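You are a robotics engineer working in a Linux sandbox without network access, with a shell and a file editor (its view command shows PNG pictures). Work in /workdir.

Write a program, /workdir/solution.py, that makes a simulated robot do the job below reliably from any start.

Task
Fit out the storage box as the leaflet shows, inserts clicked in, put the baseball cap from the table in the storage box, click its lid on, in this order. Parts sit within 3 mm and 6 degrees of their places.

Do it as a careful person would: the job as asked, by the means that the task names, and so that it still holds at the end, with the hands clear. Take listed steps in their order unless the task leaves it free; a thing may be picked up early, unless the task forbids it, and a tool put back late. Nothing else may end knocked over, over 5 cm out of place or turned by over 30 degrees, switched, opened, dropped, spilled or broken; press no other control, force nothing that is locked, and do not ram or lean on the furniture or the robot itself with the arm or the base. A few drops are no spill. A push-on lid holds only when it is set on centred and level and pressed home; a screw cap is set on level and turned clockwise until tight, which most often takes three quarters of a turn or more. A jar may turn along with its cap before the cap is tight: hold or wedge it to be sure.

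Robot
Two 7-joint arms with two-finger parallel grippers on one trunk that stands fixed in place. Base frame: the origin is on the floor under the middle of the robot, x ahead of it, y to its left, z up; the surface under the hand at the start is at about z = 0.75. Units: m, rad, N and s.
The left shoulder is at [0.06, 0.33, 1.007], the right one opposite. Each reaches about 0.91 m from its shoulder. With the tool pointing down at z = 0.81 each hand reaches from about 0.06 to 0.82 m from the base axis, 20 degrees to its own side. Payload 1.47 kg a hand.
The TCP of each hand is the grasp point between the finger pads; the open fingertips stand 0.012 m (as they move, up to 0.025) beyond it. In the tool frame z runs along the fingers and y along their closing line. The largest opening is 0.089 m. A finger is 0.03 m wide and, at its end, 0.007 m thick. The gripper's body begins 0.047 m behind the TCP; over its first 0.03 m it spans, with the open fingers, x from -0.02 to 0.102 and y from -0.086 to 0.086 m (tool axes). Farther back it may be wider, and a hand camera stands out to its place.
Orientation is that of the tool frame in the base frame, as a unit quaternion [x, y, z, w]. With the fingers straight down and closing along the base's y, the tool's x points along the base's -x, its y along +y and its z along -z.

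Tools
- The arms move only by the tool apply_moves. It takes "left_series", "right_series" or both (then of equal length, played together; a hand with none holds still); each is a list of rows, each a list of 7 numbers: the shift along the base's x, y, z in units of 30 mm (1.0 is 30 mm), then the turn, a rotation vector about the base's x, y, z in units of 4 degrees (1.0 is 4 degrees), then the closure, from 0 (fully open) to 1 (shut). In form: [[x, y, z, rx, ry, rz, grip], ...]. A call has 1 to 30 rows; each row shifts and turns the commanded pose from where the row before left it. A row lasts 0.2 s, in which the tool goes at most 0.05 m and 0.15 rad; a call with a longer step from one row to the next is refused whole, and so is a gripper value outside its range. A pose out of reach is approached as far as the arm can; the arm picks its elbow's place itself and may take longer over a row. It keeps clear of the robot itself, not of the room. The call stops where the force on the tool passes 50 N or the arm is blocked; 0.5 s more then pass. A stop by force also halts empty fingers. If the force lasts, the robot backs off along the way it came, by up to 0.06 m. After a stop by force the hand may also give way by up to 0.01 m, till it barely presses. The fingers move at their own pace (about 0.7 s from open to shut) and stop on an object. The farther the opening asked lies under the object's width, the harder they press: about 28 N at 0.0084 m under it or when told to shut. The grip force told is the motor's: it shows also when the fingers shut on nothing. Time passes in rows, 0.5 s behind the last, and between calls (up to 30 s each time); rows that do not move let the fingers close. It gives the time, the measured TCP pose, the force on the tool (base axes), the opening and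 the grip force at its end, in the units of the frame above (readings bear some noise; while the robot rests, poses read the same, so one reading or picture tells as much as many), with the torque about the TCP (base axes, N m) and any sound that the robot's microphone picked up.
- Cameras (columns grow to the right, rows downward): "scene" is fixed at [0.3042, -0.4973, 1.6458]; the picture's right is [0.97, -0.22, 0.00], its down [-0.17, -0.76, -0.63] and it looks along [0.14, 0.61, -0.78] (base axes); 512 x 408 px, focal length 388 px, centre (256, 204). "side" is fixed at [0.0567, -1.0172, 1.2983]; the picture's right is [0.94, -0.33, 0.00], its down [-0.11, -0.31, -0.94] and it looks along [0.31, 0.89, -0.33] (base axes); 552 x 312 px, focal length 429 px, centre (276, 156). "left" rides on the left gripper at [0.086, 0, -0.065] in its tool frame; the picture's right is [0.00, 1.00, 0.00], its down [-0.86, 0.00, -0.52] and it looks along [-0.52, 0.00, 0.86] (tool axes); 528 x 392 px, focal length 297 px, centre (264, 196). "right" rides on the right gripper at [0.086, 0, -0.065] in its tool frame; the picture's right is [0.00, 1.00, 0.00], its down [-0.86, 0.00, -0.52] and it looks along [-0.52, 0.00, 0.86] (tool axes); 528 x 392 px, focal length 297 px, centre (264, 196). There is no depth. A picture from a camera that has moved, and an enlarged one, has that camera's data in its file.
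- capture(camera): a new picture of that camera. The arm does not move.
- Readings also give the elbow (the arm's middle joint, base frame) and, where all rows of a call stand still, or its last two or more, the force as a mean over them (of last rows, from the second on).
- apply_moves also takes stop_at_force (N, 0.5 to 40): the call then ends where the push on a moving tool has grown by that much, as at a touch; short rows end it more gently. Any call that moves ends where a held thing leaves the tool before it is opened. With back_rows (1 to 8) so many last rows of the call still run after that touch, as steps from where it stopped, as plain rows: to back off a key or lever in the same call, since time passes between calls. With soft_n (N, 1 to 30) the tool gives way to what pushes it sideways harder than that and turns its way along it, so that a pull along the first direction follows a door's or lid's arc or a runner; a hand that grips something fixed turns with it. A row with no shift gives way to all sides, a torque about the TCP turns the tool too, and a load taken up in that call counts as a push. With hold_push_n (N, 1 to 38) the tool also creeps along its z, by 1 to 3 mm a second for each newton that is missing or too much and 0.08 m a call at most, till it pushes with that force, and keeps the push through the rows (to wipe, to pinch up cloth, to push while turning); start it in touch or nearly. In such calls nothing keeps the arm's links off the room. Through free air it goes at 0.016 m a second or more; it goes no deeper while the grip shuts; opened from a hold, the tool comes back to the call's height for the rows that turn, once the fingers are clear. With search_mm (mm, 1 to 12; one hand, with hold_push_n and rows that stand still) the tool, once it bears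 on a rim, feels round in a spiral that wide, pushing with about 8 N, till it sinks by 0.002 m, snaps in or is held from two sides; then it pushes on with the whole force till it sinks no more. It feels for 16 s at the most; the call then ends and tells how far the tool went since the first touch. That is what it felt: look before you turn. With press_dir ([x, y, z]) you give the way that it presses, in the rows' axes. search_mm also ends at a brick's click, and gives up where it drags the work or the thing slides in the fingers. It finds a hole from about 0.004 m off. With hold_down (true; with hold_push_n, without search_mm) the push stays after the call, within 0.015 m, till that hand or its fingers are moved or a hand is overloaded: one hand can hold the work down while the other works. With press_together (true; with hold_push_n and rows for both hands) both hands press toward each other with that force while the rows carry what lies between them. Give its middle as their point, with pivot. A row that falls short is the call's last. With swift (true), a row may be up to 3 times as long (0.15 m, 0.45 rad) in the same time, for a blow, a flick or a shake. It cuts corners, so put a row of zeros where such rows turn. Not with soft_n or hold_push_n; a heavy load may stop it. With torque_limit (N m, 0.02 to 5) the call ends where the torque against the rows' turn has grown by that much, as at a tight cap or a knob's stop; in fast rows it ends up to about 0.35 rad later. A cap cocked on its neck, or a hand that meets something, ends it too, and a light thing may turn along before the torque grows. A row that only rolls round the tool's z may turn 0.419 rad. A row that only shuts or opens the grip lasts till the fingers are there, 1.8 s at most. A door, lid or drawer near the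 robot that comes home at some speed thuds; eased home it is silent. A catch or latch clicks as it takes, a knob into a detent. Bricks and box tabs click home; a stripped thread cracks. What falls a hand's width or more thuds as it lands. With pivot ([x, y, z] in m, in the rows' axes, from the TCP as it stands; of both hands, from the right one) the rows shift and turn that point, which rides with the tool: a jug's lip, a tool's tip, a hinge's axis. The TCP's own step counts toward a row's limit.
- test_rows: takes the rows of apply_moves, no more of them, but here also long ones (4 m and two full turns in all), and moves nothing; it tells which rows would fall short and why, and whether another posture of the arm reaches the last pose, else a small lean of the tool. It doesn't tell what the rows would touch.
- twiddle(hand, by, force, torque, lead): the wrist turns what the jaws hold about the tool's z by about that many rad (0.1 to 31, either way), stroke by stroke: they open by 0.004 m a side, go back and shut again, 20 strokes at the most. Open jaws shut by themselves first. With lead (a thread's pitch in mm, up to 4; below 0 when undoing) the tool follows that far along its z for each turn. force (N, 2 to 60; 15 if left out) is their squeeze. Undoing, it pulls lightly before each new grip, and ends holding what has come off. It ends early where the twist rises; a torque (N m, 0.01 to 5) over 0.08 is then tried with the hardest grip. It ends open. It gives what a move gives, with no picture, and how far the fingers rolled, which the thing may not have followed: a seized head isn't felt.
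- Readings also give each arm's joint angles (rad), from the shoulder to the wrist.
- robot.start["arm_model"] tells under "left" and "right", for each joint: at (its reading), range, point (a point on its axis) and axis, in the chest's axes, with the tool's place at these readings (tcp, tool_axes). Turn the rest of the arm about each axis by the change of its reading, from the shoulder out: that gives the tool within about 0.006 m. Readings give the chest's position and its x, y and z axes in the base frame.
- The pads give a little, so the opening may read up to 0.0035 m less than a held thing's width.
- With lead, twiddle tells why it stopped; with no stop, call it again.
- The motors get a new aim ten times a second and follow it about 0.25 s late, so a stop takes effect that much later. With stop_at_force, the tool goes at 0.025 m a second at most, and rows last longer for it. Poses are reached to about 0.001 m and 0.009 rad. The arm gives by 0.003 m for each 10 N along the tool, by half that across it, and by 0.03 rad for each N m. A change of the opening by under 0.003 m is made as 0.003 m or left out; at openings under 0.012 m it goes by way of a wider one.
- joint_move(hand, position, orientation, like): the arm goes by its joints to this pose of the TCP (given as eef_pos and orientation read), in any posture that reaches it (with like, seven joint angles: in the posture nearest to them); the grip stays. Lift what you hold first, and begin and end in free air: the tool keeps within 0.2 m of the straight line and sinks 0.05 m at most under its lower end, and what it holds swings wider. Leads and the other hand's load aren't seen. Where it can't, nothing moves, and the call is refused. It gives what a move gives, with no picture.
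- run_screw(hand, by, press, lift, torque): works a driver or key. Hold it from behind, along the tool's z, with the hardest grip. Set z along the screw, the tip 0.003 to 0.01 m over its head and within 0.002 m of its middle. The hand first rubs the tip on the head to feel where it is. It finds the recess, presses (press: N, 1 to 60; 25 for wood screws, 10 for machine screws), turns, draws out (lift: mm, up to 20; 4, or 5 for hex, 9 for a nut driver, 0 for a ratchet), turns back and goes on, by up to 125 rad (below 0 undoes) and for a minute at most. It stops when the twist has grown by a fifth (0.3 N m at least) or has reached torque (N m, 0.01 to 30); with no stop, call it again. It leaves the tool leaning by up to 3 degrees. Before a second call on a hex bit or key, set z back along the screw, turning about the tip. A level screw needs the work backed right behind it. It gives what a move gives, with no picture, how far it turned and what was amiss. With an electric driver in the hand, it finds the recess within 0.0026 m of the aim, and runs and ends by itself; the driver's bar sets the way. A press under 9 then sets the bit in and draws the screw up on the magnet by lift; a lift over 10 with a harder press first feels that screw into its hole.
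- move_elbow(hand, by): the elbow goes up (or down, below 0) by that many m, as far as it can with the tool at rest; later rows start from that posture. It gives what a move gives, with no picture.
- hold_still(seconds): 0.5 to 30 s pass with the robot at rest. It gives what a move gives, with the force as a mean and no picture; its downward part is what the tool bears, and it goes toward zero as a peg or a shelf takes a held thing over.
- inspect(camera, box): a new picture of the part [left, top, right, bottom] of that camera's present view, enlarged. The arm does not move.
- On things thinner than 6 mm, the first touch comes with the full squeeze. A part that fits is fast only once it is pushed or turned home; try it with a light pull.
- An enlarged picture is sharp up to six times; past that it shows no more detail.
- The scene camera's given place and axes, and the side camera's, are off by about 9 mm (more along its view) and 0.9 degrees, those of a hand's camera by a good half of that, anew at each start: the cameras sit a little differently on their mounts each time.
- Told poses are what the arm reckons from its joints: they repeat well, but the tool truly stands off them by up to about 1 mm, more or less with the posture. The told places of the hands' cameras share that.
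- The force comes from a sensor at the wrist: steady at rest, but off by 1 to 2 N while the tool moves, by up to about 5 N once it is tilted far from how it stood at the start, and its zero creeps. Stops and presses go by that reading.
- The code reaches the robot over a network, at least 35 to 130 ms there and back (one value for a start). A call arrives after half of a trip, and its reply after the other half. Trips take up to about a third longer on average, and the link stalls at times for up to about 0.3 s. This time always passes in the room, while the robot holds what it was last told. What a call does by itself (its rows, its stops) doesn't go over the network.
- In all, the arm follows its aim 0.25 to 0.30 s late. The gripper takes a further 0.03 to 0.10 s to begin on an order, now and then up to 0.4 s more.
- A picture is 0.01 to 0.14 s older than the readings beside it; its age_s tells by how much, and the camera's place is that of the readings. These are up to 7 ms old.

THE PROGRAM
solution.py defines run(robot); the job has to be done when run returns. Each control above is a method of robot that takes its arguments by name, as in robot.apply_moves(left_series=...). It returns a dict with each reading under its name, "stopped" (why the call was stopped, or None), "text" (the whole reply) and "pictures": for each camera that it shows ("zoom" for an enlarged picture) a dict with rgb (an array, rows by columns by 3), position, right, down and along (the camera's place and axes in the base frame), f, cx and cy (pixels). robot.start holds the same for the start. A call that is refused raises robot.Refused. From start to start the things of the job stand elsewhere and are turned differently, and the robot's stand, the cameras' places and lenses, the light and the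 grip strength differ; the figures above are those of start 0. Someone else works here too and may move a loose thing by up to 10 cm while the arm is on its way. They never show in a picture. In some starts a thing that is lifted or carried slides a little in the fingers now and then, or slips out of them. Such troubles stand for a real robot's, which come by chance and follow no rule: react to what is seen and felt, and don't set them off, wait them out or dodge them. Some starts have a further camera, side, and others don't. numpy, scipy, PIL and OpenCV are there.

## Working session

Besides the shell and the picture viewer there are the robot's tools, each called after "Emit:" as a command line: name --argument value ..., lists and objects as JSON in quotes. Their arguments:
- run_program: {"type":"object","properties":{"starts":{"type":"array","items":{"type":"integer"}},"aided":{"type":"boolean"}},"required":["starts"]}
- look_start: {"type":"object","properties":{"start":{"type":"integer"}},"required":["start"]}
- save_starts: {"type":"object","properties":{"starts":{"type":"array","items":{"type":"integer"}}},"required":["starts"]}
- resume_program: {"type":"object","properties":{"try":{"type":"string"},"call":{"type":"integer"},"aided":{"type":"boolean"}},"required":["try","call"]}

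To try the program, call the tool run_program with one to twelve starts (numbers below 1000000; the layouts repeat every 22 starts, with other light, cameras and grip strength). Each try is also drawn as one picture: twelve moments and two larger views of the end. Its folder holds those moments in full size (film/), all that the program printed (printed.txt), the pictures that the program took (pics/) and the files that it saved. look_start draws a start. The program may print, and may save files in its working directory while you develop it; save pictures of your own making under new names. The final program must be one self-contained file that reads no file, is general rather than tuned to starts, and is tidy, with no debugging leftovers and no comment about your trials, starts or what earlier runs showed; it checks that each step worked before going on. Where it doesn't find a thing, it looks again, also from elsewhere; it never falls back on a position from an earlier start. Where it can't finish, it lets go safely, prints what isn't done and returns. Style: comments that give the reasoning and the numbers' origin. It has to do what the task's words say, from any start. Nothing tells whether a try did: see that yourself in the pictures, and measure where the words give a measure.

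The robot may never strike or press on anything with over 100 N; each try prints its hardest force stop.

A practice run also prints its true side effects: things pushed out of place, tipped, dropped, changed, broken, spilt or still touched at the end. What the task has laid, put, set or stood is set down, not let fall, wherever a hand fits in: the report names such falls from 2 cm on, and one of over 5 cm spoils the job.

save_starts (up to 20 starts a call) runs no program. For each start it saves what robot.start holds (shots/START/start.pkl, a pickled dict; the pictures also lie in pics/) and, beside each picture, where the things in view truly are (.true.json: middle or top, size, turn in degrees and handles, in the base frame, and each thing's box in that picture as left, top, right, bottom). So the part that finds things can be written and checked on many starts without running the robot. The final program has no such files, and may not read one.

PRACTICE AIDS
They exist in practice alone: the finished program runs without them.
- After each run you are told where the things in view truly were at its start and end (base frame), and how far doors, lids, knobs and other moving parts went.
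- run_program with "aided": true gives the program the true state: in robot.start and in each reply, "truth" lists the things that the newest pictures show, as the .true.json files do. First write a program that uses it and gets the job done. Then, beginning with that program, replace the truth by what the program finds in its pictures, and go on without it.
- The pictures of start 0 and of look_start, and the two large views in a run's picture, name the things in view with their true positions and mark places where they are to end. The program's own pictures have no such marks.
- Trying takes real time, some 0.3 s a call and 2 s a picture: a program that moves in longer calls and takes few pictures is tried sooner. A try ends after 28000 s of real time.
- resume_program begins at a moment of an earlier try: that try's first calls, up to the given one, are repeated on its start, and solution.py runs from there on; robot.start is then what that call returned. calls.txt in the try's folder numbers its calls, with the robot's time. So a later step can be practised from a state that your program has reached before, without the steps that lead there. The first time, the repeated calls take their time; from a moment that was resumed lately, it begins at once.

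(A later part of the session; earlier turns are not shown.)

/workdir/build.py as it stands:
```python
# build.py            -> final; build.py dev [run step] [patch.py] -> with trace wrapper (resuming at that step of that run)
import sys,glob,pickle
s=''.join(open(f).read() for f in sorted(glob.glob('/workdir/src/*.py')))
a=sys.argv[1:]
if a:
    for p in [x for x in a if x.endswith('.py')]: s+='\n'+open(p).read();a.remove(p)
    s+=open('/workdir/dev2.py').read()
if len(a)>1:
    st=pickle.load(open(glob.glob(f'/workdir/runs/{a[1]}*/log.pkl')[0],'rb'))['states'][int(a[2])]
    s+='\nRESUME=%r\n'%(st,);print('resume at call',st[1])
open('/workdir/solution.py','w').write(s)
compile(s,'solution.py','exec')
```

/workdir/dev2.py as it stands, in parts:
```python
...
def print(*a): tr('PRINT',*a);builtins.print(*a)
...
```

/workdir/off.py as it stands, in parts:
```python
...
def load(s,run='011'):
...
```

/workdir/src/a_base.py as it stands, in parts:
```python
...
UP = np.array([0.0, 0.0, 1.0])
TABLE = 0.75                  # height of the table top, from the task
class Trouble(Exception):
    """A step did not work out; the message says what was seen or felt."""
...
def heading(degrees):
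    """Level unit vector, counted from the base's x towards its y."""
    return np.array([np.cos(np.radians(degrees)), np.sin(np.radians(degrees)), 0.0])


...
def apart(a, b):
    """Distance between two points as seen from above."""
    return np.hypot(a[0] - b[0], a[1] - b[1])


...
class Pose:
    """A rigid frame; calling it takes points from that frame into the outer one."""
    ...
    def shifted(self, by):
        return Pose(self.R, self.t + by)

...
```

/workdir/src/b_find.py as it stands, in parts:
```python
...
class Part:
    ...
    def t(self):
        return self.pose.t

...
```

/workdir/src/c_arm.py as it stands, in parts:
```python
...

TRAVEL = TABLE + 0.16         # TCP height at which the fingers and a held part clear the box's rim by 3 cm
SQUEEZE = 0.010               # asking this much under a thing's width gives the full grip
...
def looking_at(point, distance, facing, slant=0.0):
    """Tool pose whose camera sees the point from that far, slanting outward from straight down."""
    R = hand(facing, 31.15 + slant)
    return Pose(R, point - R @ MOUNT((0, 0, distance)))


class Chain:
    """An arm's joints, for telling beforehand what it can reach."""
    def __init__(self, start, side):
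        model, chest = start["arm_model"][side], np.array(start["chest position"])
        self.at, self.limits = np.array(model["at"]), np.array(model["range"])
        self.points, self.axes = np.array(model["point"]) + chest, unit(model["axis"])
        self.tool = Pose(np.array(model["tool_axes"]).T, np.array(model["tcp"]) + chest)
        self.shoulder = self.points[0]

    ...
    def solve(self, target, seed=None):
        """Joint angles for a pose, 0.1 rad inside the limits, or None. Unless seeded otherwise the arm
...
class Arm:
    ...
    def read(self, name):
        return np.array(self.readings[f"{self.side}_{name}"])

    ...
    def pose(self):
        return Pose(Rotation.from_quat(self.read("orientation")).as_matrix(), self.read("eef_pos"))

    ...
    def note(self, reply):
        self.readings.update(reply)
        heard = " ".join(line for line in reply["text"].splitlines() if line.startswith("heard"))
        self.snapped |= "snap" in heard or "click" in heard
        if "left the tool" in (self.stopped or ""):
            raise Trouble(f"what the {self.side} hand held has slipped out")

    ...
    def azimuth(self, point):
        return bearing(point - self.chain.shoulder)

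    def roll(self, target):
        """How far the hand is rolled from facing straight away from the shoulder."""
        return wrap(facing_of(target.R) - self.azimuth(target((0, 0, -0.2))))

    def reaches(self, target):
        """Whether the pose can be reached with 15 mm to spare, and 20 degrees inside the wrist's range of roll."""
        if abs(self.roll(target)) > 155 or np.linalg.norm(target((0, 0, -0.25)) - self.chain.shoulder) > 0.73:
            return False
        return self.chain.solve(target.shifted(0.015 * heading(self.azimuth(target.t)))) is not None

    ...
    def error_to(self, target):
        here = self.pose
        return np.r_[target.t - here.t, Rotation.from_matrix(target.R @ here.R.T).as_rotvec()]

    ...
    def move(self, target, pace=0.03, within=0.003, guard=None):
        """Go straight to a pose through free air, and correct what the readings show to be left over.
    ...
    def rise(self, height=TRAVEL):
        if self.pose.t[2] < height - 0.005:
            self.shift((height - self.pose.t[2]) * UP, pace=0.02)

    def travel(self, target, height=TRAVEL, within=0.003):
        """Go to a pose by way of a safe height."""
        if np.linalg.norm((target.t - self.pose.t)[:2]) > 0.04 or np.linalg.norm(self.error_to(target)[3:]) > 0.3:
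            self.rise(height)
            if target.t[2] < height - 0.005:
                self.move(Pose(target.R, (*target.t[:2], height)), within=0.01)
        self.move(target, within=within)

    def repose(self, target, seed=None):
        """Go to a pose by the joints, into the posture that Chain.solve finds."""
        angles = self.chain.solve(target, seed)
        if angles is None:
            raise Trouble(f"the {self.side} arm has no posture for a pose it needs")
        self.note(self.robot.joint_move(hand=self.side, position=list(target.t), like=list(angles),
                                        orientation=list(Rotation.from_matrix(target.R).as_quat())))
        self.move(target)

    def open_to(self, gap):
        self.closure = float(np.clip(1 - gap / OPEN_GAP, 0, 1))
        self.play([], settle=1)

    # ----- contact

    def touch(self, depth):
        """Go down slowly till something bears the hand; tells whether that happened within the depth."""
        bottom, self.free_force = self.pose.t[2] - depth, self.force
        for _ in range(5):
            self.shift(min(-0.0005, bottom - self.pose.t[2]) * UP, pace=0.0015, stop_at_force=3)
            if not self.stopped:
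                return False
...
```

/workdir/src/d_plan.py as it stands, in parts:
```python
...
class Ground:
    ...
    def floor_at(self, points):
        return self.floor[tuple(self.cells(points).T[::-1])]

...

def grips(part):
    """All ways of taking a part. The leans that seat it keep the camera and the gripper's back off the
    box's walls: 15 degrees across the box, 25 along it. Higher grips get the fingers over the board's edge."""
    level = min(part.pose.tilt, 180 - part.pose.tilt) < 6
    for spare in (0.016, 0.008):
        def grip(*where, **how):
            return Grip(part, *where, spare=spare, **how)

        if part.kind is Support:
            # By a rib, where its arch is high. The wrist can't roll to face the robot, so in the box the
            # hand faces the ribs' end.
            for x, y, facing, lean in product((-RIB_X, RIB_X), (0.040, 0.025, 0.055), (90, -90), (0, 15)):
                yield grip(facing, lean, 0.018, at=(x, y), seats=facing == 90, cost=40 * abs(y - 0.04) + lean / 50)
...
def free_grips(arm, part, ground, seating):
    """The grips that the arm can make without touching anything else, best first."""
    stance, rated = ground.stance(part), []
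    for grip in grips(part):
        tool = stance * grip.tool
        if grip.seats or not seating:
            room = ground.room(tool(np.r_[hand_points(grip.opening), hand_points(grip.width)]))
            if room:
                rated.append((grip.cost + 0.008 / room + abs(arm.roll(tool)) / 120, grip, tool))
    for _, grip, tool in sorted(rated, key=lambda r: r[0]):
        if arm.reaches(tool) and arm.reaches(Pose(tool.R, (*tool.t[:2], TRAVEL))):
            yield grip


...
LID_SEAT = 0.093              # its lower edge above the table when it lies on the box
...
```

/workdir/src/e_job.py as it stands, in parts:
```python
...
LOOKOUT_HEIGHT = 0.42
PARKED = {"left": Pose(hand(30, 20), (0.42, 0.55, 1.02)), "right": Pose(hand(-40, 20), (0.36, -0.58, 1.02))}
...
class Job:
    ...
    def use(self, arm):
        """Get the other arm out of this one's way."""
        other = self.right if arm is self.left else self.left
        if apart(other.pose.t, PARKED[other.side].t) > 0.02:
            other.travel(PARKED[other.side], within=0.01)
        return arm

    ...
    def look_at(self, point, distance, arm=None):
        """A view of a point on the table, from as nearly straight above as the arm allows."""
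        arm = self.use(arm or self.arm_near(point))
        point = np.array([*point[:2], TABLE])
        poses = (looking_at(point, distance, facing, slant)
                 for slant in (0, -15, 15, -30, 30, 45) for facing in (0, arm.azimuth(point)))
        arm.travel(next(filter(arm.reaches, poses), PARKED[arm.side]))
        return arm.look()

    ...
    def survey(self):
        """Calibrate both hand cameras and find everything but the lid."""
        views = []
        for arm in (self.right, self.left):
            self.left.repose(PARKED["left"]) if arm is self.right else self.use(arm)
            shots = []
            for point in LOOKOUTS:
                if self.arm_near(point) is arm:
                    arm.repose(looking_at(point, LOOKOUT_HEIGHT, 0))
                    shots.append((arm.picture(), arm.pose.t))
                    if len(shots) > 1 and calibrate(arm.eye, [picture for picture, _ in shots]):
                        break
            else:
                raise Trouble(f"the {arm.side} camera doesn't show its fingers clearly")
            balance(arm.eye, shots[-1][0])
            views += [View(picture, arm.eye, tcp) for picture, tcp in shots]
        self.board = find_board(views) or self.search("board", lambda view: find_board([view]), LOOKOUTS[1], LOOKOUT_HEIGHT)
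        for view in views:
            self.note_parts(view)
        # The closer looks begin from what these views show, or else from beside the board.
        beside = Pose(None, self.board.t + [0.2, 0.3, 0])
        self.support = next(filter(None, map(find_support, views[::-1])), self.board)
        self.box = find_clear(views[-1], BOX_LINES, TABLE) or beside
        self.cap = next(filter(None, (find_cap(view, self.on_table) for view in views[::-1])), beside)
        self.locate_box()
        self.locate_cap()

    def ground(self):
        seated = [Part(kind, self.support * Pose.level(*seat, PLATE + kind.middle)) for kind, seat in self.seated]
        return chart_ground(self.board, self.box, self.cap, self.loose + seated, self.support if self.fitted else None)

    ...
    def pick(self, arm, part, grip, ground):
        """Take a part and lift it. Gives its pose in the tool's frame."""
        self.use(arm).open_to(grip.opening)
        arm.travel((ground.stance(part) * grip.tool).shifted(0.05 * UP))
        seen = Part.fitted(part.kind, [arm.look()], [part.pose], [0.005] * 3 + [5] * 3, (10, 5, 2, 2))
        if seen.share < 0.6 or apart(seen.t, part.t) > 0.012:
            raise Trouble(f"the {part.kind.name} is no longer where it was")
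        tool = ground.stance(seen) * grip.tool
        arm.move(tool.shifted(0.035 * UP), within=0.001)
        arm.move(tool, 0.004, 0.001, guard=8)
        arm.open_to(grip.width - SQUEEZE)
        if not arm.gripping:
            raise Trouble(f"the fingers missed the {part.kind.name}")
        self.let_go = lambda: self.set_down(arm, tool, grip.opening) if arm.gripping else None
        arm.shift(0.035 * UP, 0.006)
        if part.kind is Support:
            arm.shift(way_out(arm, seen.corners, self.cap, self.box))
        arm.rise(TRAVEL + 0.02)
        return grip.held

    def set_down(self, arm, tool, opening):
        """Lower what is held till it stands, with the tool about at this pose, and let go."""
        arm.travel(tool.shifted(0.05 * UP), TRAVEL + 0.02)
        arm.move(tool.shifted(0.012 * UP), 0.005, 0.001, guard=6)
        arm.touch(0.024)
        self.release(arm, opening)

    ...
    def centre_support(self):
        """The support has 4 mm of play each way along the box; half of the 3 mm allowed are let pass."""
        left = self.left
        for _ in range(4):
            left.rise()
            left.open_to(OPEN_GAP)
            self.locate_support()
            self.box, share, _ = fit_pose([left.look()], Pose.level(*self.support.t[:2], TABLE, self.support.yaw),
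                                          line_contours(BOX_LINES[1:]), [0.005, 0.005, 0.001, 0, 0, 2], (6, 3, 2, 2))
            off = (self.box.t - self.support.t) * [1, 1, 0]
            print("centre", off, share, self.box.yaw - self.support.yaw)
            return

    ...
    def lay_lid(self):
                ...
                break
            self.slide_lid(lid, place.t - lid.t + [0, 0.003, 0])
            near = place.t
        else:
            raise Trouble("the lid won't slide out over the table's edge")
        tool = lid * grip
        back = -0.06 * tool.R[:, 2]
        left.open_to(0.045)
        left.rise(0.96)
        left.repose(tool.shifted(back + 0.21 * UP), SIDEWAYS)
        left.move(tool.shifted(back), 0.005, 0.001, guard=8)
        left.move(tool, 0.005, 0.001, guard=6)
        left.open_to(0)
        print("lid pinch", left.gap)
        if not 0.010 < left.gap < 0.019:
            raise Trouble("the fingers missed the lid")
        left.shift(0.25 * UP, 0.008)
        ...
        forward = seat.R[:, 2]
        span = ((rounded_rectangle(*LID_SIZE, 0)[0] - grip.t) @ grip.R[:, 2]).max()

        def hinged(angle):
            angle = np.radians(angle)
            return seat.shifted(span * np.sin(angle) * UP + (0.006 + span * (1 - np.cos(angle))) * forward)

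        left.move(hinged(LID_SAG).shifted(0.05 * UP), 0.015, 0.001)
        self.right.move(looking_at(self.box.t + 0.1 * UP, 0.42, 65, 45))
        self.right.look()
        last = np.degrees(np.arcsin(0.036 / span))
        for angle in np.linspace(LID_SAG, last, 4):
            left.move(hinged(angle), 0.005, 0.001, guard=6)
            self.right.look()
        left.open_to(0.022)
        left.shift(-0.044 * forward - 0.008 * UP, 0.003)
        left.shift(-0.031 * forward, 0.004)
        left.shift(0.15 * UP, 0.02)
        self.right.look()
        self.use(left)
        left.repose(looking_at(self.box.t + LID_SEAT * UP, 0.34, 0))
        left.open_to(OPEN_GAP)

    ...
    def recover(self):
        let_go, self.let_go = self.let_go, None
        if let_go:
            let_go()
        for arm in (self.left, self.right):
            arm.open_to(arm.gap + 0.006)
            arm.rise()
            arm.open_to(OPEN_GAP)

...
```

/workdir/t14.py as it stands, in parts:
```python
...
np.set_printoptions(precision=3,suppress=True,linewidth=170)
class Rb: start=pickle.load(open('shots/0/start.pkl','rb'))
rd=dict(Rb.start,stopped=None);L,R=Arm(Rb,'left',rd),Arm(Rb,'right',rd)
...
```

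```bash
cd /workdir && grep -v '^ *[0-9]* *[0-9.]* *\. ' runs/024_start1/trace.txt | cut -c1-230 | head -150
```

```text
   0    0.0 ==== step 0 looking over the table
   0    0.0 > survey
   0    0.0   > repose P([0.42 0.55 1.02] yaw 30.0 tilt 160.0)
   2    4.5   > repose P([ 0.3797 -0.36    1.0697] yaw 0.0 tilt 148.8)
   5    8.8   PIC 0 right age box [0.663, 0.208, 0.8] y-88.0 t0; support [0.536, -0.069, 0.779] y111.0 t0; im rest [0.441, -0.383, 0.768] y-176.0 t0; ar ring [0.405, -0.318, 0.766] y-72.0 t0; capsule [0.543, -0.332, 0.768] y6.0 t9
   5    8.8   > repose P([ 0.4097 -0.12    1.0697] yaw 0.0 tilt 148.8)
   8   12.0   PIC 1 right 
   9   16.2   > repose P([0.4597 0.     1.0697] yaw 0.0 tilt 148.8)
  12   19.6   PIC 2 left p brush [0.609, -0.728, 0.766] y-62.0 t0
  12   19.6   > repose P([0.5397 0.3    1.0697] yaw 0.0 tilt 148.8)
  15   22.5   PIC 3 left 
  15   22.5   > note_parts .
  15   22.5   < note_parts [RingP([ 0.4054 -0.3171  0.7608] yaw -0.5 tilt 1.0)0.93 RingP([ 0.4617 -0.296   0.7615] yaw -1.1 tilt 5.5)1.00 CapsuleP([ 0.5451 -0.3312  0.7615] yaw 140.5 tilt 92.7)0.98 CapsuleP([ 0.5792 -0.3606  0.760
  15   22.5   > note_parts .
  15   22.5   < note_parts [RestP([ 0.4409 -0.3841  0.7626] yaw 3.8 tilt 11.8)1.00 RingP([ 0.4612 -0.3003  0.7594] yaw -0.4 tilt 1.7)1.00 RingP([ 0.4049 -0.3211  0.7601] yaw 2.4 tilt 1.0)1.00 CapsuleP([ 0.5438 -0.3342  0.763 ] yaw
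  15   22.5   > note_parts .
  15   22.5   < note_parts [RingP([ 0.4604 -0.3014  0.7637] yaw -1.4 tilt 0.9)1.00 RingP([ 0.4044 -0.3227  0.7631] yaw -3.6 tilt 0.8)1.00 CapsuleP([ 0.5433 -0.3382  0.7634] yaw -143.8 tilt 88.2)1.00 CapsuleP([ 0.5779 -0.3542  0.76
  15   22.5   > note_parts .
  15   22.5   < note_parts []
  15   22.5   > locate_box
  15   22.5     > search box . [0.6615 0.2081 0.75  ] 0.3800 left
  15   22.5       > look_at [0.6615 0.2081 0.75  ] 0.3800 left
  17   27.3         PIC 4 left leaflet [0.98, 0.278, 0.883] y-92.0 t0
  17   27.3     < search P([0.6622 0.2081 0.75  ] yaw -88.1 tilt 0.0)
  17   27.3   > locate_cap
  17   27.3     > search cap . [ 0.724  -0.0063  0.77  ] 0.3600 left
  17   27.3       > look_at [ 0.724  -0.0063  0.77  ] 0.3600 left
  19   30.8         PIC 5 left 
  19   30.8       > look_at [ 0.7372 -0.0537  0.77  ] 0.3600 left
  21   32.1         PIC 6 left 
  21   32.1     < search Cap([ 0.7386 -0.0561  0.77  ] pinch [ 0.7456 -0.0491  0.77  ] yaw -9)
  21   32.1 ==== step 1 laying in the crown support
  21   32.1 > place_support
  21   32.1   > fetch Support
  21   32.1     > seek Support
  21   32.1       > locate_support
  21   32.1         > search crown support . [ 0.5357 -0.0711  0.7578] 0.3600 left
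  21   32.1           > look_at [ 0.5357 -0.0711  0.7578] 0.3600 left
  23   34.4             PIC 7 left 
  23   34.4         < search P([ 0.535  -0.0701  0.7577] yaw 110.9 tilt 0.5)
  23   34.4     < seek SupportP([ 0.535  -0.0701  0.7577] yaw 110.9 tilt 0.5)0.00
  23   34.4     > pick left SupportP([ 0.535  -0.0701  0.7577] yaw 110.9 tilt 0.5)0.00 Grip(lean 0 face 90 open 0.020 seats True) .
  27   43.2       PIC 8 left 
  33   53.1     < pick P([-0.04    0.045   0.0426] yaw 90.0 tilt 180.0)
  33   53.1   < fetch P([-0.04    0.045   0.0426] yaw 90.0 tilt 180.0)
  35   58.3   PIC 9 left support [0.664, 0.21, 0.904] y-88.0 t0; all cap [0.776, -0.08, 0.763] yNone t0.792
  35   58.3   > in_hand . Support P([-0.04    0.045   0.0426] yaw 90.0 tilt 180.0)
  35   58.3   < in_hand P([-0.04    0.0444  0.0416] yaw 89.7 tilt 179.9)
  37   64.4   > touch 0.0240
  40   69.4   < touch True
  40   69.4   > release left 0.0110
  42   72.6 ==== step 2 centring the crown support
  42   72.6 > centre_support
  44   75.5   > locate_support
  44   75.5     > search crown support . [0.6622 0.2081 0.753 ] 0.3600 left
  44   75.5       > look_at [0.6622 0.2081 0.753 ] 0.3600 left
  46   77.3         PIC 10 left support [0.662, 0.209, 0.774] y-88.0 t0
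  46   77.3     < search P([0.6624 0.2079 0.7522] yaw -88.3 tilt 0.1)
  47   77.3   PIC 11 left 
  47   77.3   PRINT centre [-0.0018  0.0018  0.    ] 0.7 0.45803581827846074
  47   77.3 ==== step 3 fitting a brim rest
  47   77.3 > insert Rest [0 -0.0980]
  47   77.3   > fetch Rest
  47   77.3     > seek Rest
  47   77.3       > search brim rest . [ 0.4409 -0.3841  0.7626] 0.2500
  47   77.3         > look_at [ 0.4409 -0.3841  0.7626] 0.2500 None
  51   84.5           PIC 12 right 
  51   84.5         > note_parts .
  51   84.5         < note_parts [RestP([ 0.4408 -0.3832  0.765 ] yaw 3.6 tilt 6.0)0.78 RingP([ 0.4046 -0.3167  0.763 ] yaw 0.8 tilt 4.3)0.84 RingP([ 0.4608 -0.2967  0.7647] yaw -0.8 tilt 1.9)0.93 CapsuleP([ 0.5793 -0.3607  0.7594
  51   84.5       < search RestP([ 0.4408 -0.3832  0.765 ] yaw 3.6 tilt 6.0)0.78
  51   84.5     < seek RestP([ 0.4408 -0.3832  0.765 ] yaw 3.6 tilt 6.0)0.78
  51   84.5     > set_aside RestP([ 0.4408 -0.3832  0.765 ] yaw 3.6 tilt 6.0)0.78 .
  51   84.5       > pick right RestP([ 0.4408 -0.3832  0.765 ] yaw 3.6 tilt 6.0)0.78 Grip(lean 0 face 0 open 0.048 seats False) .
  56   90.1         PIC 13 right 
  65  102.3       < pick P([0.     0.     0.0175] yaw 0.0 tilt 180.0)
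  65  102.3       > set_down right P([0.4637 0.     0.7855] yaw 39.2 tilt 180.0) 0.0480
  68  109.7         > touch 0.0240
  71  113.2         < touch True
  71  113.2         > release right 0.0480
  73  116.4     > seek Rest
  73  116.4       > search brim rest . [0.4637 0.     0.768 ] 0.2500
  73  116.4         > look_at [0.4637 0.     0.768 ] 0.2500 None
  78  128.2           PIC 14 left im rest [0.467, 0.002, 0.768] y-141.0 t0
  78  128.2         > note_parts .
  78  128.2         < note_parts [RestP([0.4666 0.0015 0.7671] yaw 39.5 tilt 0.6)1.00]
  78  128.2       < search RestP([0.4666 0.0015 0.7671] yaw 39.5 tilt 0.6)1.00
  78  128.2     < seek RestP([0.4666 0.0015 0.7671] yaw 39.5 tilt 0.6)1.00
  78  128.2     > pick left RestP([0.4666 0.0015 0.7671] yaw 39.5 tilt 0.6)1.00 Grip(lean 15 face 0 open 0.048 seats True) .
  83  134.2       PIC 15 left 
  89  143.4     < pick P([0.001  0.     0.0208] yaw 0.0 tilt 165.0)
  89  143.4   < fetch P([0.001  0.     0.0208] yaw 0.0 tilt 165.0)
  93  149.8   PIC 16 left im rest [0.565, 0.205, 0.875] y92.0 t0
  93  149.8   > in_hand . Rest P([0.001  0.     0.0208] yaw 0.0 tilt 165.0)
  93  149.8   < in_hand P([0.002  0.     0.0203] yaw -0.1 tilt 165.3)
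  93  149.8   > track_support .
  93  149.8   < track_support True
  95  151.3   PIC 17 left im rest [0.564, 0.207, 0.789] y91.0 t0
  95  151.3   > in_hand . Rest P([0.002  0.     0.0203] yaw -0.1 tilt 165.3)
  95  151.3   < in_hand P([0.0021 0.     0.0202] yaw -0.1 tilt 165.3)
  95  151.3   > track_support .
  95  151.3   < track_support True
  99  155.6   > touch 0.0240
 102  161.1   < touch True
 102  161.1   > press 10
 105  163.7   > release left 0.0370
 109  169.7 ==== step 4 fitting a cedar ring
 109  169.7 > insert Ring [0 0.0080]
 109  169.7   > fetch Ring
 109  169.7     > seek Ring
 109  169.7       > search cedar ring . [ 0.4608 -0.2967  0.7647] 0.2500
 109  169.7         > look_at [ 0.4608 -0.2967  0.7647] 0.2500 None
 113  177.8           PIC 18 right im rest [0.564, 0.207, 0.765] y92.0 t0
 113  177.8         > note_parts .
 113  177.8         < note_parts [RingP([ 0.4048 -0.3179  0.7648] yaw -0.5 tilt 4.4)0.92 RingP([ 0.4608 -0.2973  0.7659] yaw 1.2 tilt 0.6)0.97 CapsuleP([ 0.5441 -0.3324  0.764 ] yaw -119.9 tilt 87.8)1.00 CapsuleP([ 0.5794 -0.3609 
 113  177.8       < search RingP([ 0.4608 -0.2973  0.7659] yaw 1.2 tilt 0.6)0.97
 113  177.8     < seek RingP([ 0.4608 -0.2973  0.7659] yaw 1.2 tilt 0.6)0.97
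 113  177.8     > pick left RingP([ 0.4608 -0.2973  0.7659] yaw 1.2 tilt 0.6)0.97 Grip(lean 25 face 0 open 0.053 seats True) .
 119  191.1       PIC 19 left 
 125  200.5     < pick P([-0.0051  0.      0.0202] yaw 0.0 tilt 155.0)
 125  200.5   < fetch P([-0.0051  0.      0.0202] yaw 0.0 tilt 155.0)
 128  206.1   PIC 20 left ar ring [0.672, 0.21, 0.873] y-89.0 t0
 128  206.1   > in_hand . Ring P([-0.0051  0.      0.0202] yaw 0.0 tilt 155.0)
 128  206.1   < in_hand P([-0.0051 -0.      0.022 ] yaw -0.0 tilt 154.4)
 128  206.1   > track_support .
 128  206.1   < track_support True
 130  207.7   PIC 21 left ar ring [0.405, -0.318, 0.766] y-72.0 t0; ar ring [0.67, 0.21, 0.787] y-90.0 t0
 130  207.7   > in_hand . Ring P([-0.0051 -0.      0.022 ] yaw -0.0 tilt 154.4)
 130  207.7   < in_hand P([-0.0051 -0.      0.0221] yaw -0.0 tilt 154.6)
 130  207.7   > track_support .
 130  207.7   < track_support True
 134  211.9   > touch 0.0240
 137  217.4   < touch True
 137  217.4   > press 28
 142  221.6   > release left 0.0420
 146  227.6 ==== step 5 fitting a cedar ring
 146  227.6 > insert Ring [0 0.0920]
 146  227.6   > fetch Ring
 146  227.6     > seek Ring
 146  227.6       > search cedar ring . [ 0.4048 -0.3179  0.7648] 0.2500
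 146  227.6         > look_at [ 0.4048 -0.3179  0.7648] 0.2500 None
 149  234.2           PIC 22 right ar ring [0.67, 0.21, 0.763] y-89.0 t0
 149  234.2         > note_parts .
 149  234.2         < note_parts [RingP([ 0.4046 -0.3177  0.7645] yaw 1.8 tilt 6.5)0.90]
 149  234.2       < search RingP([ 0.4046 -0.3177  0.7645] yaw 1.8 tilt 6.5)0.90
 149  234.2     < seek RingP([ 0.4046 -0.3177  0.7645] yaw 1.8 tilt 6.5)0.90
 149  234.2     > set_aside RingP([ 0.4046 -0.3177  0.7645] yaw 1.8 tilt 6.5)0.90 .
 149  234.2       > pick right RingP([ 0.4046 -0.3177  0.7645] yaw 1.8 tilt 6.5)0.90 Grip(lean 10 face 0 open 0.053 seats False) .
 152  237.1         PIC 23 right ar ring [0.405, -0.318, 0.766] y-72.0 t0
 157  245.3       < pick P([-0.0017  0.      0.0194] yaw 0.0 tilt 170.0)
 157  245.3       > set_down right P([ 0.4624 -0.0011  0.7854] yaw 39.2 tilt 170.0) 0.0530
```

View /workdir/runs/024_start1/film.png

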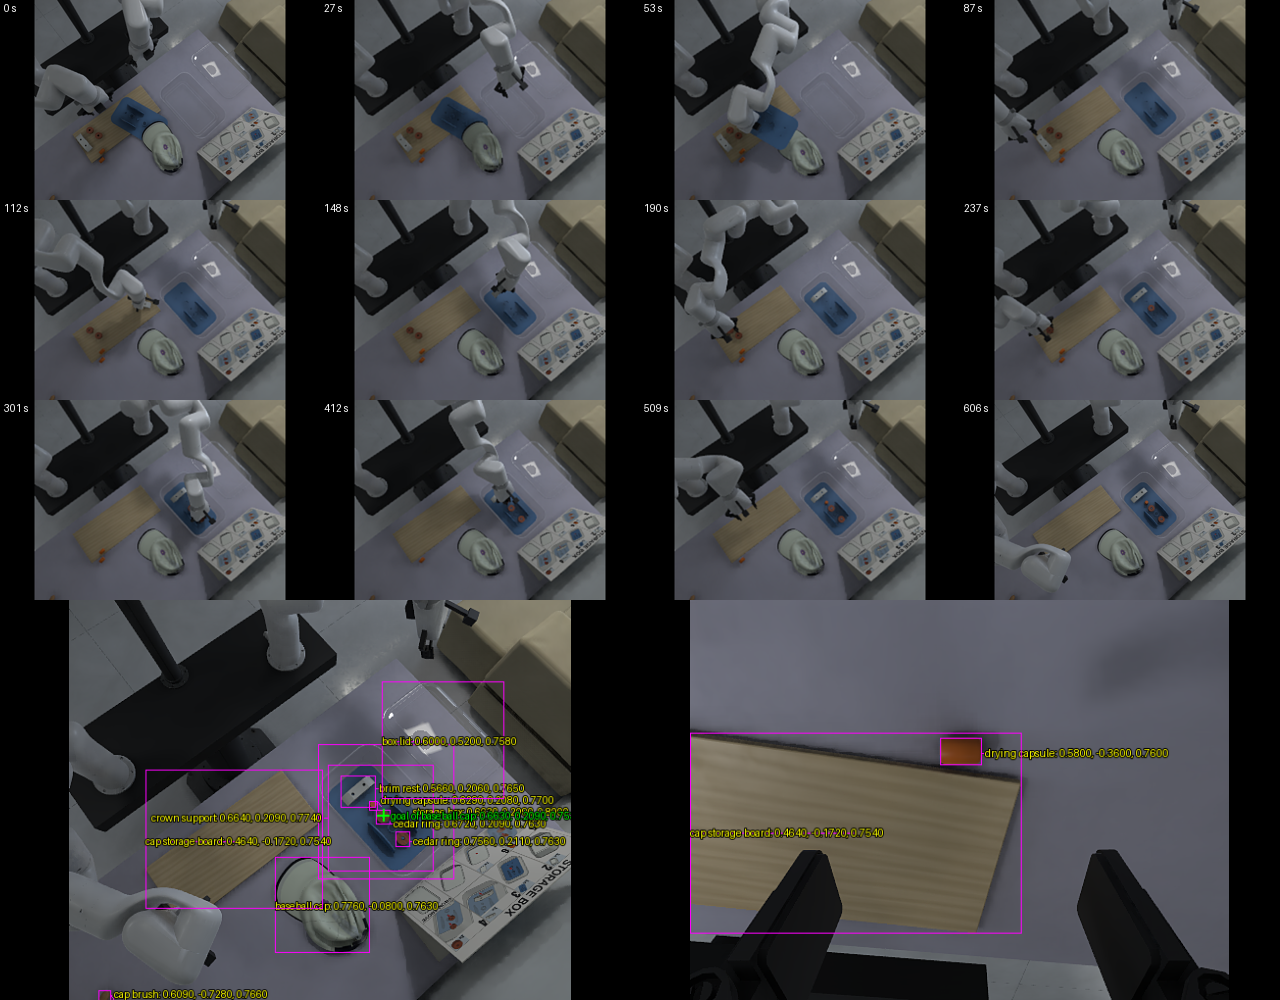

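```bash
cd /workdir && cat > tv.sh <<'E'
#!/bin/bash
# tv.sh RUN from to [all]: trace lines between calls
f=$(ls runs/$1*/trace.txt | head -1)
if [ -z "$4" ]; then awk -v a=$2 -v b=$3 '$1>=a && $1<=b' $f | grep -v -E '^ *[0-9]+ +[0-9.]+ +(\. |> (note_parts|look_at|search|track_support|in_hand|locate_)|< (note_parts|search|fetch))' | sed -E 's/ +/ /g' | cut -c1-${W:-170}
else awk -v a=$2 -v b=$3 '$1>=a && $1<=b' $f | sed -E 's/ +/ /g' | cut -c1-${W:-170}; fi
E
chmod +x tv.sh; ./tv.sh 024 330 372 all; python3 - <<'E'
import pickle,numpy as np
D=pickle.load(open('/workdir/runs/024_start1/log.pkl','rb'))['log']
for c in D:
    if c['cam']=='right': print(c['call'],c['tag'][-30:],c['last']['right_joint angles'])
E
```

```text
 330 485.0 . r apply 4 [ 0.4905 -0.072 0.9285] F [0.6 0.5 0.8] g 0.03 25.4 ['right hand out of reach, approached as far as the arm can: row 1 (row 1: joint 1, 6 at its en
 330 485.0 PRINT fitting a drying capsule: the right hand stopped 81 mm short (out of reach)
 330 485.0 > recover
 330 485.0 > set_down right P([ 0.5871 -0.3593 0.7767] yaw 8.2 tilt 180.0) 0.0460
 331 487.9 . r apply 12 [ 0.587 -0.3597 0.9292] F [0.6 0.7 0.9] g 0.03 25.2 
 332 489.6 . r apply 5 [ 0.5867 -0.3588 0.8269] F [0.5 0.5 0.8] g 0.03 25.5 
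 333 491.9 . r apply 9 [ 0.5874 -0.3591 0.7886] F [0.6 0.5 0.8] g 0.03 25.2 
 333 491.9 > touch 0.0240
 334 494.7 . r apply 17 [ 0.5877 -0.3594 0.7769] F [0.8 0.6 1.5] g 0.03 26.2 stopped in row 11 (right hand): the force on the tool changed by as much as was asked; the co
 335 495.9 . r apply 3 [ 0.5877 -0.3594 0.7769] F [-0.1 0.6 4.9] g 0.03 25.8 
 336 496.7 . r apply 1 [ 0.5877 -0.3594 0.7769] F [0.6 0.5 1.5] g 0.03 25.3 
 336 496.7 < touch True
 336 496.7 > release right 0.0460
 337 497.7 . r apply 1 [ 0.5877 -0.3594 0.7768] F [0.5 0.6 1.1] g 0.046 0.1 
 338 499.9 . r apply 8 [ 0.5879 -0.3593 0.8218] F [0.6 0.6 0.9] g 0.046 0.0 
 339 500.7 . l apply 1 [0.4202 0.5502 1.0204] F [-0.1 0.1 -0.1] g 0.0887 0.0 
 340 501.5 . l apply 1 [0.4202 0.5501 1.0204] F [-0.1 0.1 -0.1] g 0.0887 0.1 
 341 502.6 . r apply 1 [ 0.5877 -0.3594 0.8213] F [0.7 0.7 0.9] g 0.052 0.0 
 342 504.3 . r apply 5 [ 0.5874 -0.3595 0.9098] F [0.2 0.5 0.8] g 0.052 0.0 
 343 505.5 . r apply 1 [ 0.5875 -0.3592 0.9102] F [0.5 0.5 0.9] g 0.0887 0.0 
 343 505.5 > insert Capsule [0 0.0500]
 343 505.5 > fetch Capsule
 343 505.5 > seek Capsule
 343 505.5 > search drying capsule . [ 0.4637 -0.1726 0.75 ] 0.2500
 343 505.5 > look_at [ 0.4637 -0.1726 0.75 ] 0.2500 None
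 344 508.1 . r apply 10 [ 0.4236 -0.1736 0.9094] F [0.5 1. 0.9] g 0.0887 0.1 
 345 509.1 . r apply 2 [ 0.4236 -0.1719 0.9004] F [0.3 0.8 0.8] g 0.0887 0.0 
 346 509.1 PIC 36 right 
 346 509.1 > note_parts .
 346 509.1 < note_parts [CapsuleP([ 0.5779 -0.3573 0.7637] yaw -143.6 tilt 86.7)1.00]
 346 509.1 > look_at [ 0.5779 -0.3573 0.7637] 0.2500 None
 347 510.0 . r apply 1 [ 0.4239 -0.1725 0.9102] F [0.2 0.9 0.9] g 0.0887 0.1 
 348 512.4 . r apply 9 [ 0.5377 -0.3575 0.9099] F [0.3 1.1 0.9] g 0.0887 0.0 
 349 513.4 . r apply 2 [ 0.5369 -0.3568 0.9 ] F [0.3 1. 0.9] g 0.0887 0.1 
 350 513.4 PIC 37 right 
 350 513.4 > note_parts .
 350 513.4 < note_parts [CapsuleP([ 0.58 -0.3602 0.7608] yaw -162.3 tilt 89.1)1.00]
 350 513.4 < search CapsuleP([ 0.58 -0.3602 0.7608] yaw -162.3 tilt 89.1)1.00
 350 513.4 < seek CapsuleP([ 0.58 -0.3602 0.7608] yaw -162.3 tilt 89.1)1.00
 350 513.4 > set_aside CapsuleP([ 0.58 -0.3602 0.7608] yaw -162.3 tilt 89.1)1.00 .
 350 513.4 > pick right CapsuleP([ 0.58 -0.3602 0.7608] yaw -162.3 tilt 89.1)1.00 Grip(lean 0 face 270 open 0.046 seats False) .
 351 515.0 . r apply 1 [ 0.5377 -0.3571 0.9 ] F [0.3 1. 0.9] g 0.046 0.1 
 352 515.8 . r apply 1 [ 0.5371 -0.3568 0.9093] F [0.1 0.9 0.8] g 0.046 0.0 
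 353 517.9 . r apply 7 [ 0.5883 -0.3597 0.9101] F [0.5 0.5 0.9] g 0.046 0.0 
 354 519.3 . r apply 4 [ 0.5879 -0.3584 0.8268] F [0.6 0.5 0.9] g 0.046 0.1 
 355 519.3 PIC 38 right 
 356 520.3 . r apply 2 [ 0.5885 -0.3593 0.8118] F [0.5 0.5 0.7] g 0.046 0.0 
 357 522.9 . r apply 10 [ 0.5881 -0.3594 0.7764] F [0.4 0.5 0.9] g 0.046 0.0 
 358 523.9 . r apply 1 [ 0.5882 -0.3593 0.7765] F [0.5 0.6 1.2] g 0.03 24.5 
 359 525.7 . r apply 6 [ 0.5885 -0.36 0.8121] F [0.3 0.4 0.9] g 0.03 25.7 
 360 527.5 . r apply 6 [ 0.5886 -0.3592 0.9301] F [0.3 0.6 0.5] g 0.03 25.0 
 360 527.5 < pick P([-0.008 0. 0.0167] yaw 0.0 tilt 90.0)
 360 527.5 > set_down right P([0.4699 0.0051 0.7846] yaw 39.2 tilt 180.0) 0.0460
 361 530.3 . r apply 14 [ 0.4965 -0.0792 0.9291] F [0.5 0.5 0.8] g 0.03 25.5 ['right hand out of reach, approached as far as the arm can: row 11 (row 11: joint 1, 6 at it
 362 531.1 . r apply 4 [ 0.4947 -0.0765 0.929 ] F [0.5 0.5 0.8] g 0.03 24.9 ['right hand out of reach, approached as far as the arm can: row 1 (row 1: joint 1, 6 at its e
 363 531.9 . r apply 4 [ 0.4925 -0.0745 0.929 ] F [0.5 0.6 0.9] g 0.03 25.0 ['right hand out of reach, approached as far as the arm can: row 1 (row 1: joint 1, 6 at its e
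 364 532.7 . r apply 4 [ 0.4908 -0.072 0.9288] F [0.3 0.4 0.9] g 0.03 25.1 ['right hand out of reach, approached as far as the arm can: row 1 (row 1: joint 1, 6 at its en
 364 532.7 PRINT fitting a drying capsule: the right hand stopped 81 mm short (out of reach)
 364 532.7 > recover
 364 532.7 > set_down right P([ 0.5881 -0.3593 0.7767] yaw 7.6 tilt 180.0) 0.0460
 365 535.7 . r apply 12 [ 0.5877 -0.3594 0.9299] F [0.4 0.6 1.1] g 0.03 25.8 
 366 537.3 . r apply 5 [ 0.5877 -0.3596 0.8263] F [0.4 0.6 0.9] g 0.03 25.1 
 367 539.7 . r apply 9 [ 0.5879 -0.359 0.7887] F [0.4 0.5 1. ] g 0.03 25.0 
 368 540.7 . r apply 2 [ 0.5887 -0.3596 0.7888] F [0.5 0.7 1. ] g 0.03 25.2 
 369 541.7 . r apply 2 [ 0.5879 -0.359 0.7891] F [0.6 0.6 0.8] g 0.03 25.1 
 369 541.7 > touch 0.0240
 370 544.4 . r apply 17 [ 0.5881 -0.3592 0.7777] F [0.7 0.6 1.5] g 0.03 25.6 stopped in row 11 (right hand): the force on the tool changed by as much as was asked; the co
 371 545.6 . r apply 3 [ 0.5881 -0.3592 0.7776] F [-0.3 0.6 4.9] g 0.03 25.6 
 372 546.4 . r apply 1 [ 0.5881 -0.3592 0.7777] F [0.5 0.4 1.6] g 0.03 25.9 
 372 546.4 < touch True
 372 546.4 > release right 0.0460
5 survey [-0.119, -1.011, -0.009, 2.705, 0.072, 0.908, -0.154]
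8 survey [0.627, -0.578, 0.052, 2.445, -0.4, 0.873, 0.876]
51 sert/fetch/seek/search/look_at [0.316, -0.759, -0.759, 2.979, -0.915, 0.356, 0.389]
56 insert/fetch/set_aside/pick [0.962, -0.126, -1.108, 2.524, -0.185, 0.688, -0.066]
113 sert/fetch/seek/search/look_at [0.616, -0.642, -0.686, 2.901, -1.115, 0.394, 0.906]
149 sert/fetch/seek/search/look_at [0.771, -0.721, -0.771, 2.779, -0.761, 0.764, 0.595]
152 insert/fetch/set_aside/pick [0.902, -0.452, -0.972, 2.782, -0.726, 0.56, 0.557]
229 sert/fetch/seek/search/look_at [1.002, -0.421, -1.141, 2.634, -1.127, 0.298, 0.819]
234 insert/fetch/set_aside/pick [2.227, -0.705, -1.861, 2.073, -1.162, 1.321, -0.737]
313 sert/fetch/seek/search/look_at [1.897, -0.771, -1.508, 2.225, 1.74, -0.857, -1.993]
318 insert/fetch/set_aside/pick [2.55, -1.255, -1.819, 1.239, 1.95, -1.449, -2.695]
346 sert/fetch/seek/search/look_at [2.272, -0.435, -1.349, 2.475, 1.847, -0.864, -1.309]
350 sert/fetch/seek/search/look_at [1.899, -0.773, -1.499, 2.244, 1.717, -0.864, -1.96]
355 insert/fetch/set_aside/pick [2.559, -1.265, -1.812, 1.215, 1.943, -1.463, -2.716]
382 sert/fetch/seek/search/look_at [2.271, -0.422, -1.351, 2.477, 1.848, -0.857, -1.306]
386 sert/fetch/seek/search/look_at [1.902, -0.77, -1.508, 2.232, 1.73, -0.859, -1.972]
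391 insert/fetch/set_aside/pick [2.564, -1.264, -1.82, 1.208, 1.946, -1.463, -2.702]
```

```bash
cd /workdir && python3 - <<'E'
import pickle,numpy as np
st=pickle.load(open('shots/0/start.pkl','rb'))
for s in('left','right'): print(np.round(st['arm_model'][s]['range'],2).tolist())
p='src/c_arm.py';s=open(p).read()
a=s.index('    def travel(');b=s.index('    def open_to(')
s=s[:a]+'''    def repose(self, target, seed=None):
        """Go to a pose by the joints, into the posture that Chain.solve finds."""
        angles = self.chain.solve(target, seed)
        if angles is None:
            raise Trouble(f"the {self.side} arm has no posture for a pose it needs")
        self.note(self.robot.joint_move(hand=self.side, position=list(target.t), like=list(angles),
                                        orientation=list(Rotation.from_matrix(target.R).as_quat())))

    def travel(self, target, within=0.003):
        """Go to a pose, by way of a safe height unless it is close by. Along straight lines the elbow and
        the wrist creep towards their stops, so the long way is made by the joints, into a fresh posture."""
        if apart(target.t, self.pose.t) > 0.04 or np.linalg.norm(self.error_to(target)[3:]) > 0.3:
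            self.rise()
            above = Pose(target.R, (*target.t[:2], max(target.t[2], TRAVEL)))
            try:
                self.repose(above)
            except self.robot.Refused:
                self.move(above, within=0.01)
        self.move(target, within=within)

'''+s[b:]
s=s.replace("TRAVEL = TABLE + 0.16         # TCP height at which the fingers and a held part clear the box's rim by 3 cm",
"TRAVEL = TABLE + 0.21         # TCP height at which a held part clears the box's rim even if the move sags by 5 cm")
s=s.replace('''        return self.chain.solve(target.shifted(0.015 * heading(self.azimuth(target.t)))) is not None''',
'''        angles = self.chain.solve(target.shifted(0.015 * heading(self.azimuth(target.t))))
        return angles is not None and angles[3] < 2.8''')
open(p,'w').write(s)
p='src/d_plan.py';s=open(p).read()
s=s.replace("def grips(part):","def grips(part, level):").replace("    level = min(part.pose.tilt, 180 - part.pose.tilt) < 6\n","")
s=s.replace('''    for grip in grips(part):
''','''    # A picture tells the tilt only to some 7 degrees. Mostly it comes from lying half on the board.
    level = ground.floor_at(part.corners).max() <= ground.floor_at(part.t) and abs(part.pose.R[2, 2]) > 0.97
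    for grip in grips(part, level):
''')
open(p,'w').write(s)
p='src/e_job.py';s=open(p).read()
s=s.replace("arm.rise(TRAVEL + 0.02)","arm.rise()").replace(", TRAVEL + 0.02)",")")
s=s.replace('''            self.left.repose(PARKED["left"]) if arm is self.right else self.use(arm)
''','''            self.use(arm)
''').replace("arm.repose(looking_at(point, LOOKOUT_HEIGHT, 0))","arm.travel(looking_at(point, LOOKOUT_HEIGHT, 0))")
s=s.replace("left.rise(0.96)","left.rise()")
s=s.replace("left.repose(looking_at(self.box.t + LID_SEAT * UP, 0.34, 0))","left.travel(looking_at(self.box.t + LID_SEAT * UP, 0.34, 0))")
s=s.replace("self.right.move(looking_at(self.box.t + 0.1 * UP, 0.42, 65, 45))","self.right.travel(looking_at(self.box.t + 0.1 * UP, 0.42, 65, 45))")
open(p,'w').write(s)
E
python3 t14.py | cut -c1-150; python3 build.py dev
```

```text
[[-3.05, 3.05], [-2.02, 2.06], [-3.05, 3.05], [-0.05, 3.16], [-3.05, 3.05], [-1.66, 3.11], [-3.05, 3.05]]
[[-3.05, 3.05], [-2.02, 2.06], [-3.05, 3.05], [-0.05, 3.16], [-3.05, 3.05], [-1.66, 3.11], [-3.05, 3.05]]
0 Sup:L71 Res:L64 Rin:L-8 Rin:L4 Cap:r(0.46,0.00)>L-6 Cap:r(0.46,0.00)>L-6 lid [0.    0.035] a20 2s
1 Sup:L-114 Res:r(0.46,0.00)>L85 Rin:L47 Rin:L2 Cap:r(0.46,0.00)>L29 Cap:r(0.46,0.00)lying>l(0.46,-0.00)>L29 lid [0.    0.023] a45 2s
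2 Sup:L-144 Res:L85 Rin:L2 Rin:L8 Cap:r(0.48,0.00)lying>l(0.48,-0.00)>L-8 Cap:r(0.48,0.00)>L-8 lid [0.    0.032] a30 2s
3 Sup:L-116 Res:L39 Rin:L-3 Rin:L-8 Cap:r(0.48,0.00)>L-8 Cap:r(0.48,0.00)lying>l(0.48,-0.00)>L-8 lid [0.    0.027] a35 2s
4 Sup:l(0.42,0.00)>L143 Res:L-73 Rin:L-11 Rin:L5 Cap:r(0.48,-0.00)>L-8 Cap:r(0.48,-0.00)>L-8 lid [0.    0.028] a35 2s
5 Sup:L11 Res:r(0.46,-0.03)>L85 Rin:L40 Rin:L1 Cap:r(0.46,0.00)>L47 Cap:r(0.46,0.00)>L47 lid [0.    0.021] a50 1s
6 Sup:L42 Res:r(0.40,-0.03)>L94 Rin:L-5 Rin:L45 Cap:r(0.43,0.00)>L82 Cap:r(0.43,0.00)>L82 lid [0.    0.024] a55 2s
7 Sup:L19 Res:r(0.47,0.00)>L85 Rin:L-4 Rin:L-8 Cap:r(0.47,0.00)>L-7 Cap:r(0.47,0.00)>L-7 lid [0.    0.039] a40 2s
8 Sup:L-147 Res:r(0.47,-0.03)>L83 Rin:L49 Rin:L-14 Cap:r(0.47,0.00)>L10 Cap:r(0.47,0.00)>L10 lid [0.    0.021] a45 1s
9 Sup:L-135 Res:L27 Rin:L-8 Rin:r(0.41,0.00)>L-2 Cap:r(0.41,0.00)>L-2 Cap:r(0.41,0.00)>L-2 lid [0.03  0.025] a45 2s
10 Sup:L10 Res:L-18 Rin:L-17 Rin:r(0.47,0.00)>L-8 Cap:r(0.47,0.00)>L-8 Cap:r(0.47,0.00)>L-8 lid [0.    0.024] a50 2s
11 Sup:L118 Res:L26 Rin:L29 Rin:L1 Cap:r(0.46,-0.00)>L-7 Cap:r(0.46,-0.00)>L-7 lid [0.    0.026] a35 2s
12 Sup:L151 Res:FAIL Rin:L22 Rin:L-3 Cap:r(0.41,0.00)>L51 Cap:r(0.41,0.00)>L51 lid [0.    0.018] a60 2s
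13 Sup:L138 Res:L61 Rin:L37 Rin:L-2 Cap:r(0.48,0.00)>L-8 Cap:r(0.48,0.00)>L-8 lid [0.    0.023] a45 2s
14 Sup:L34 Res:L-58 Rin:L-12 Rin:L-0 Cap:L-8 Cap:r(0.48,0.00)>L-8 lid [0.    0.022] a50 1s
15 Sup:L129 Res:L34 Rin:L3 Rin:L-3 Cap:r(0.48,0.00)lying>l(0.48,-0.00)>L-8 Cap:r(0.48,0.00)>L-8 lid [0.    0.025] a40 2s
16 Sup:L23 Res:L27 Rin:L-49 Rin:L-6 Cap:r(0.46,0.00)>L-7 Cap:r(0.46,0.00)>L-7 lid [0.    0.047] a30 2s
17 Sup:L-146 Res:L21 Rin:L39 Rin:L-7 Cap:r(0.48,0.00)lying>l(0.48,0.00)>L-8 Cap:r(0.48,0.00)>L-8 lid [0.    0.026] a35 2s
18 Sup:l(0.39,0.21)>L154 Res:L-88 Rin:l(0.48,0.03)>L7 Rin:r(0.48,0.03)>L7 Cap:l(0.48,-0.00)>L-8 Cap:r(0.48,0.00)>L-8 lid [0.    0.045] a25 3s
19 Sup:L127 Res:r(0.47,0.00)>L85 Rin:L51 Rin:L-4 Cap:r(0.47,-0.00)lying>l(0.47,0.00)>L-7 Cap:r(0.47,0.00)>L-7 lid [0.    0.025] a40 2s
20 Sup:L-134 Res:L44 Rin:L76 Rin:L12 Cap:r(0.42,0.00)>L-3 Cap:L4 lid [0.    0.039] a25 2s
21 Sup:L154 Res:L-27 Rin:r(0.48,0.00)>L-8 Rin:L53 Cap:L-3 Cap:r(0.48,-0.00)>L-8 lid [0.    0.031] a25 2s
```

```bash
cd /workdir && python3 - <<'E'
p='src/c_arm.py';s=open(p).read()
s=s.replace("def reaches(self, target):","def reaches(self, target, fold=3.0):").replace("angles[3] < 2.8","angles[3] < fold")
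s=s.replace('''"""Whether the pose can be reached with 15 mm to spare, and 20 degrees inside the wrist's range of roll."""''','''"""Whether the pose can be reached with 15 mm to spare, 20 degrees inside the wrist's range of roll,
        and with the elbow folded by less than `fold` (its stop is at 3.16 rad)."""''')
open(p,'w').write(s)
p='src/e_job.py';s=open(p).read()
s=s.replace("arm.travel(next(filter(arm.reaches, poses), PARKED[arm.side]))","arm.travel(next((pose for pose in poses if arm.reaches(pose, 2.8)), PARKED[arm.side]))")
open(p,'w').write(s)
E
python3 build.py dev
```

```text
(no output)
```

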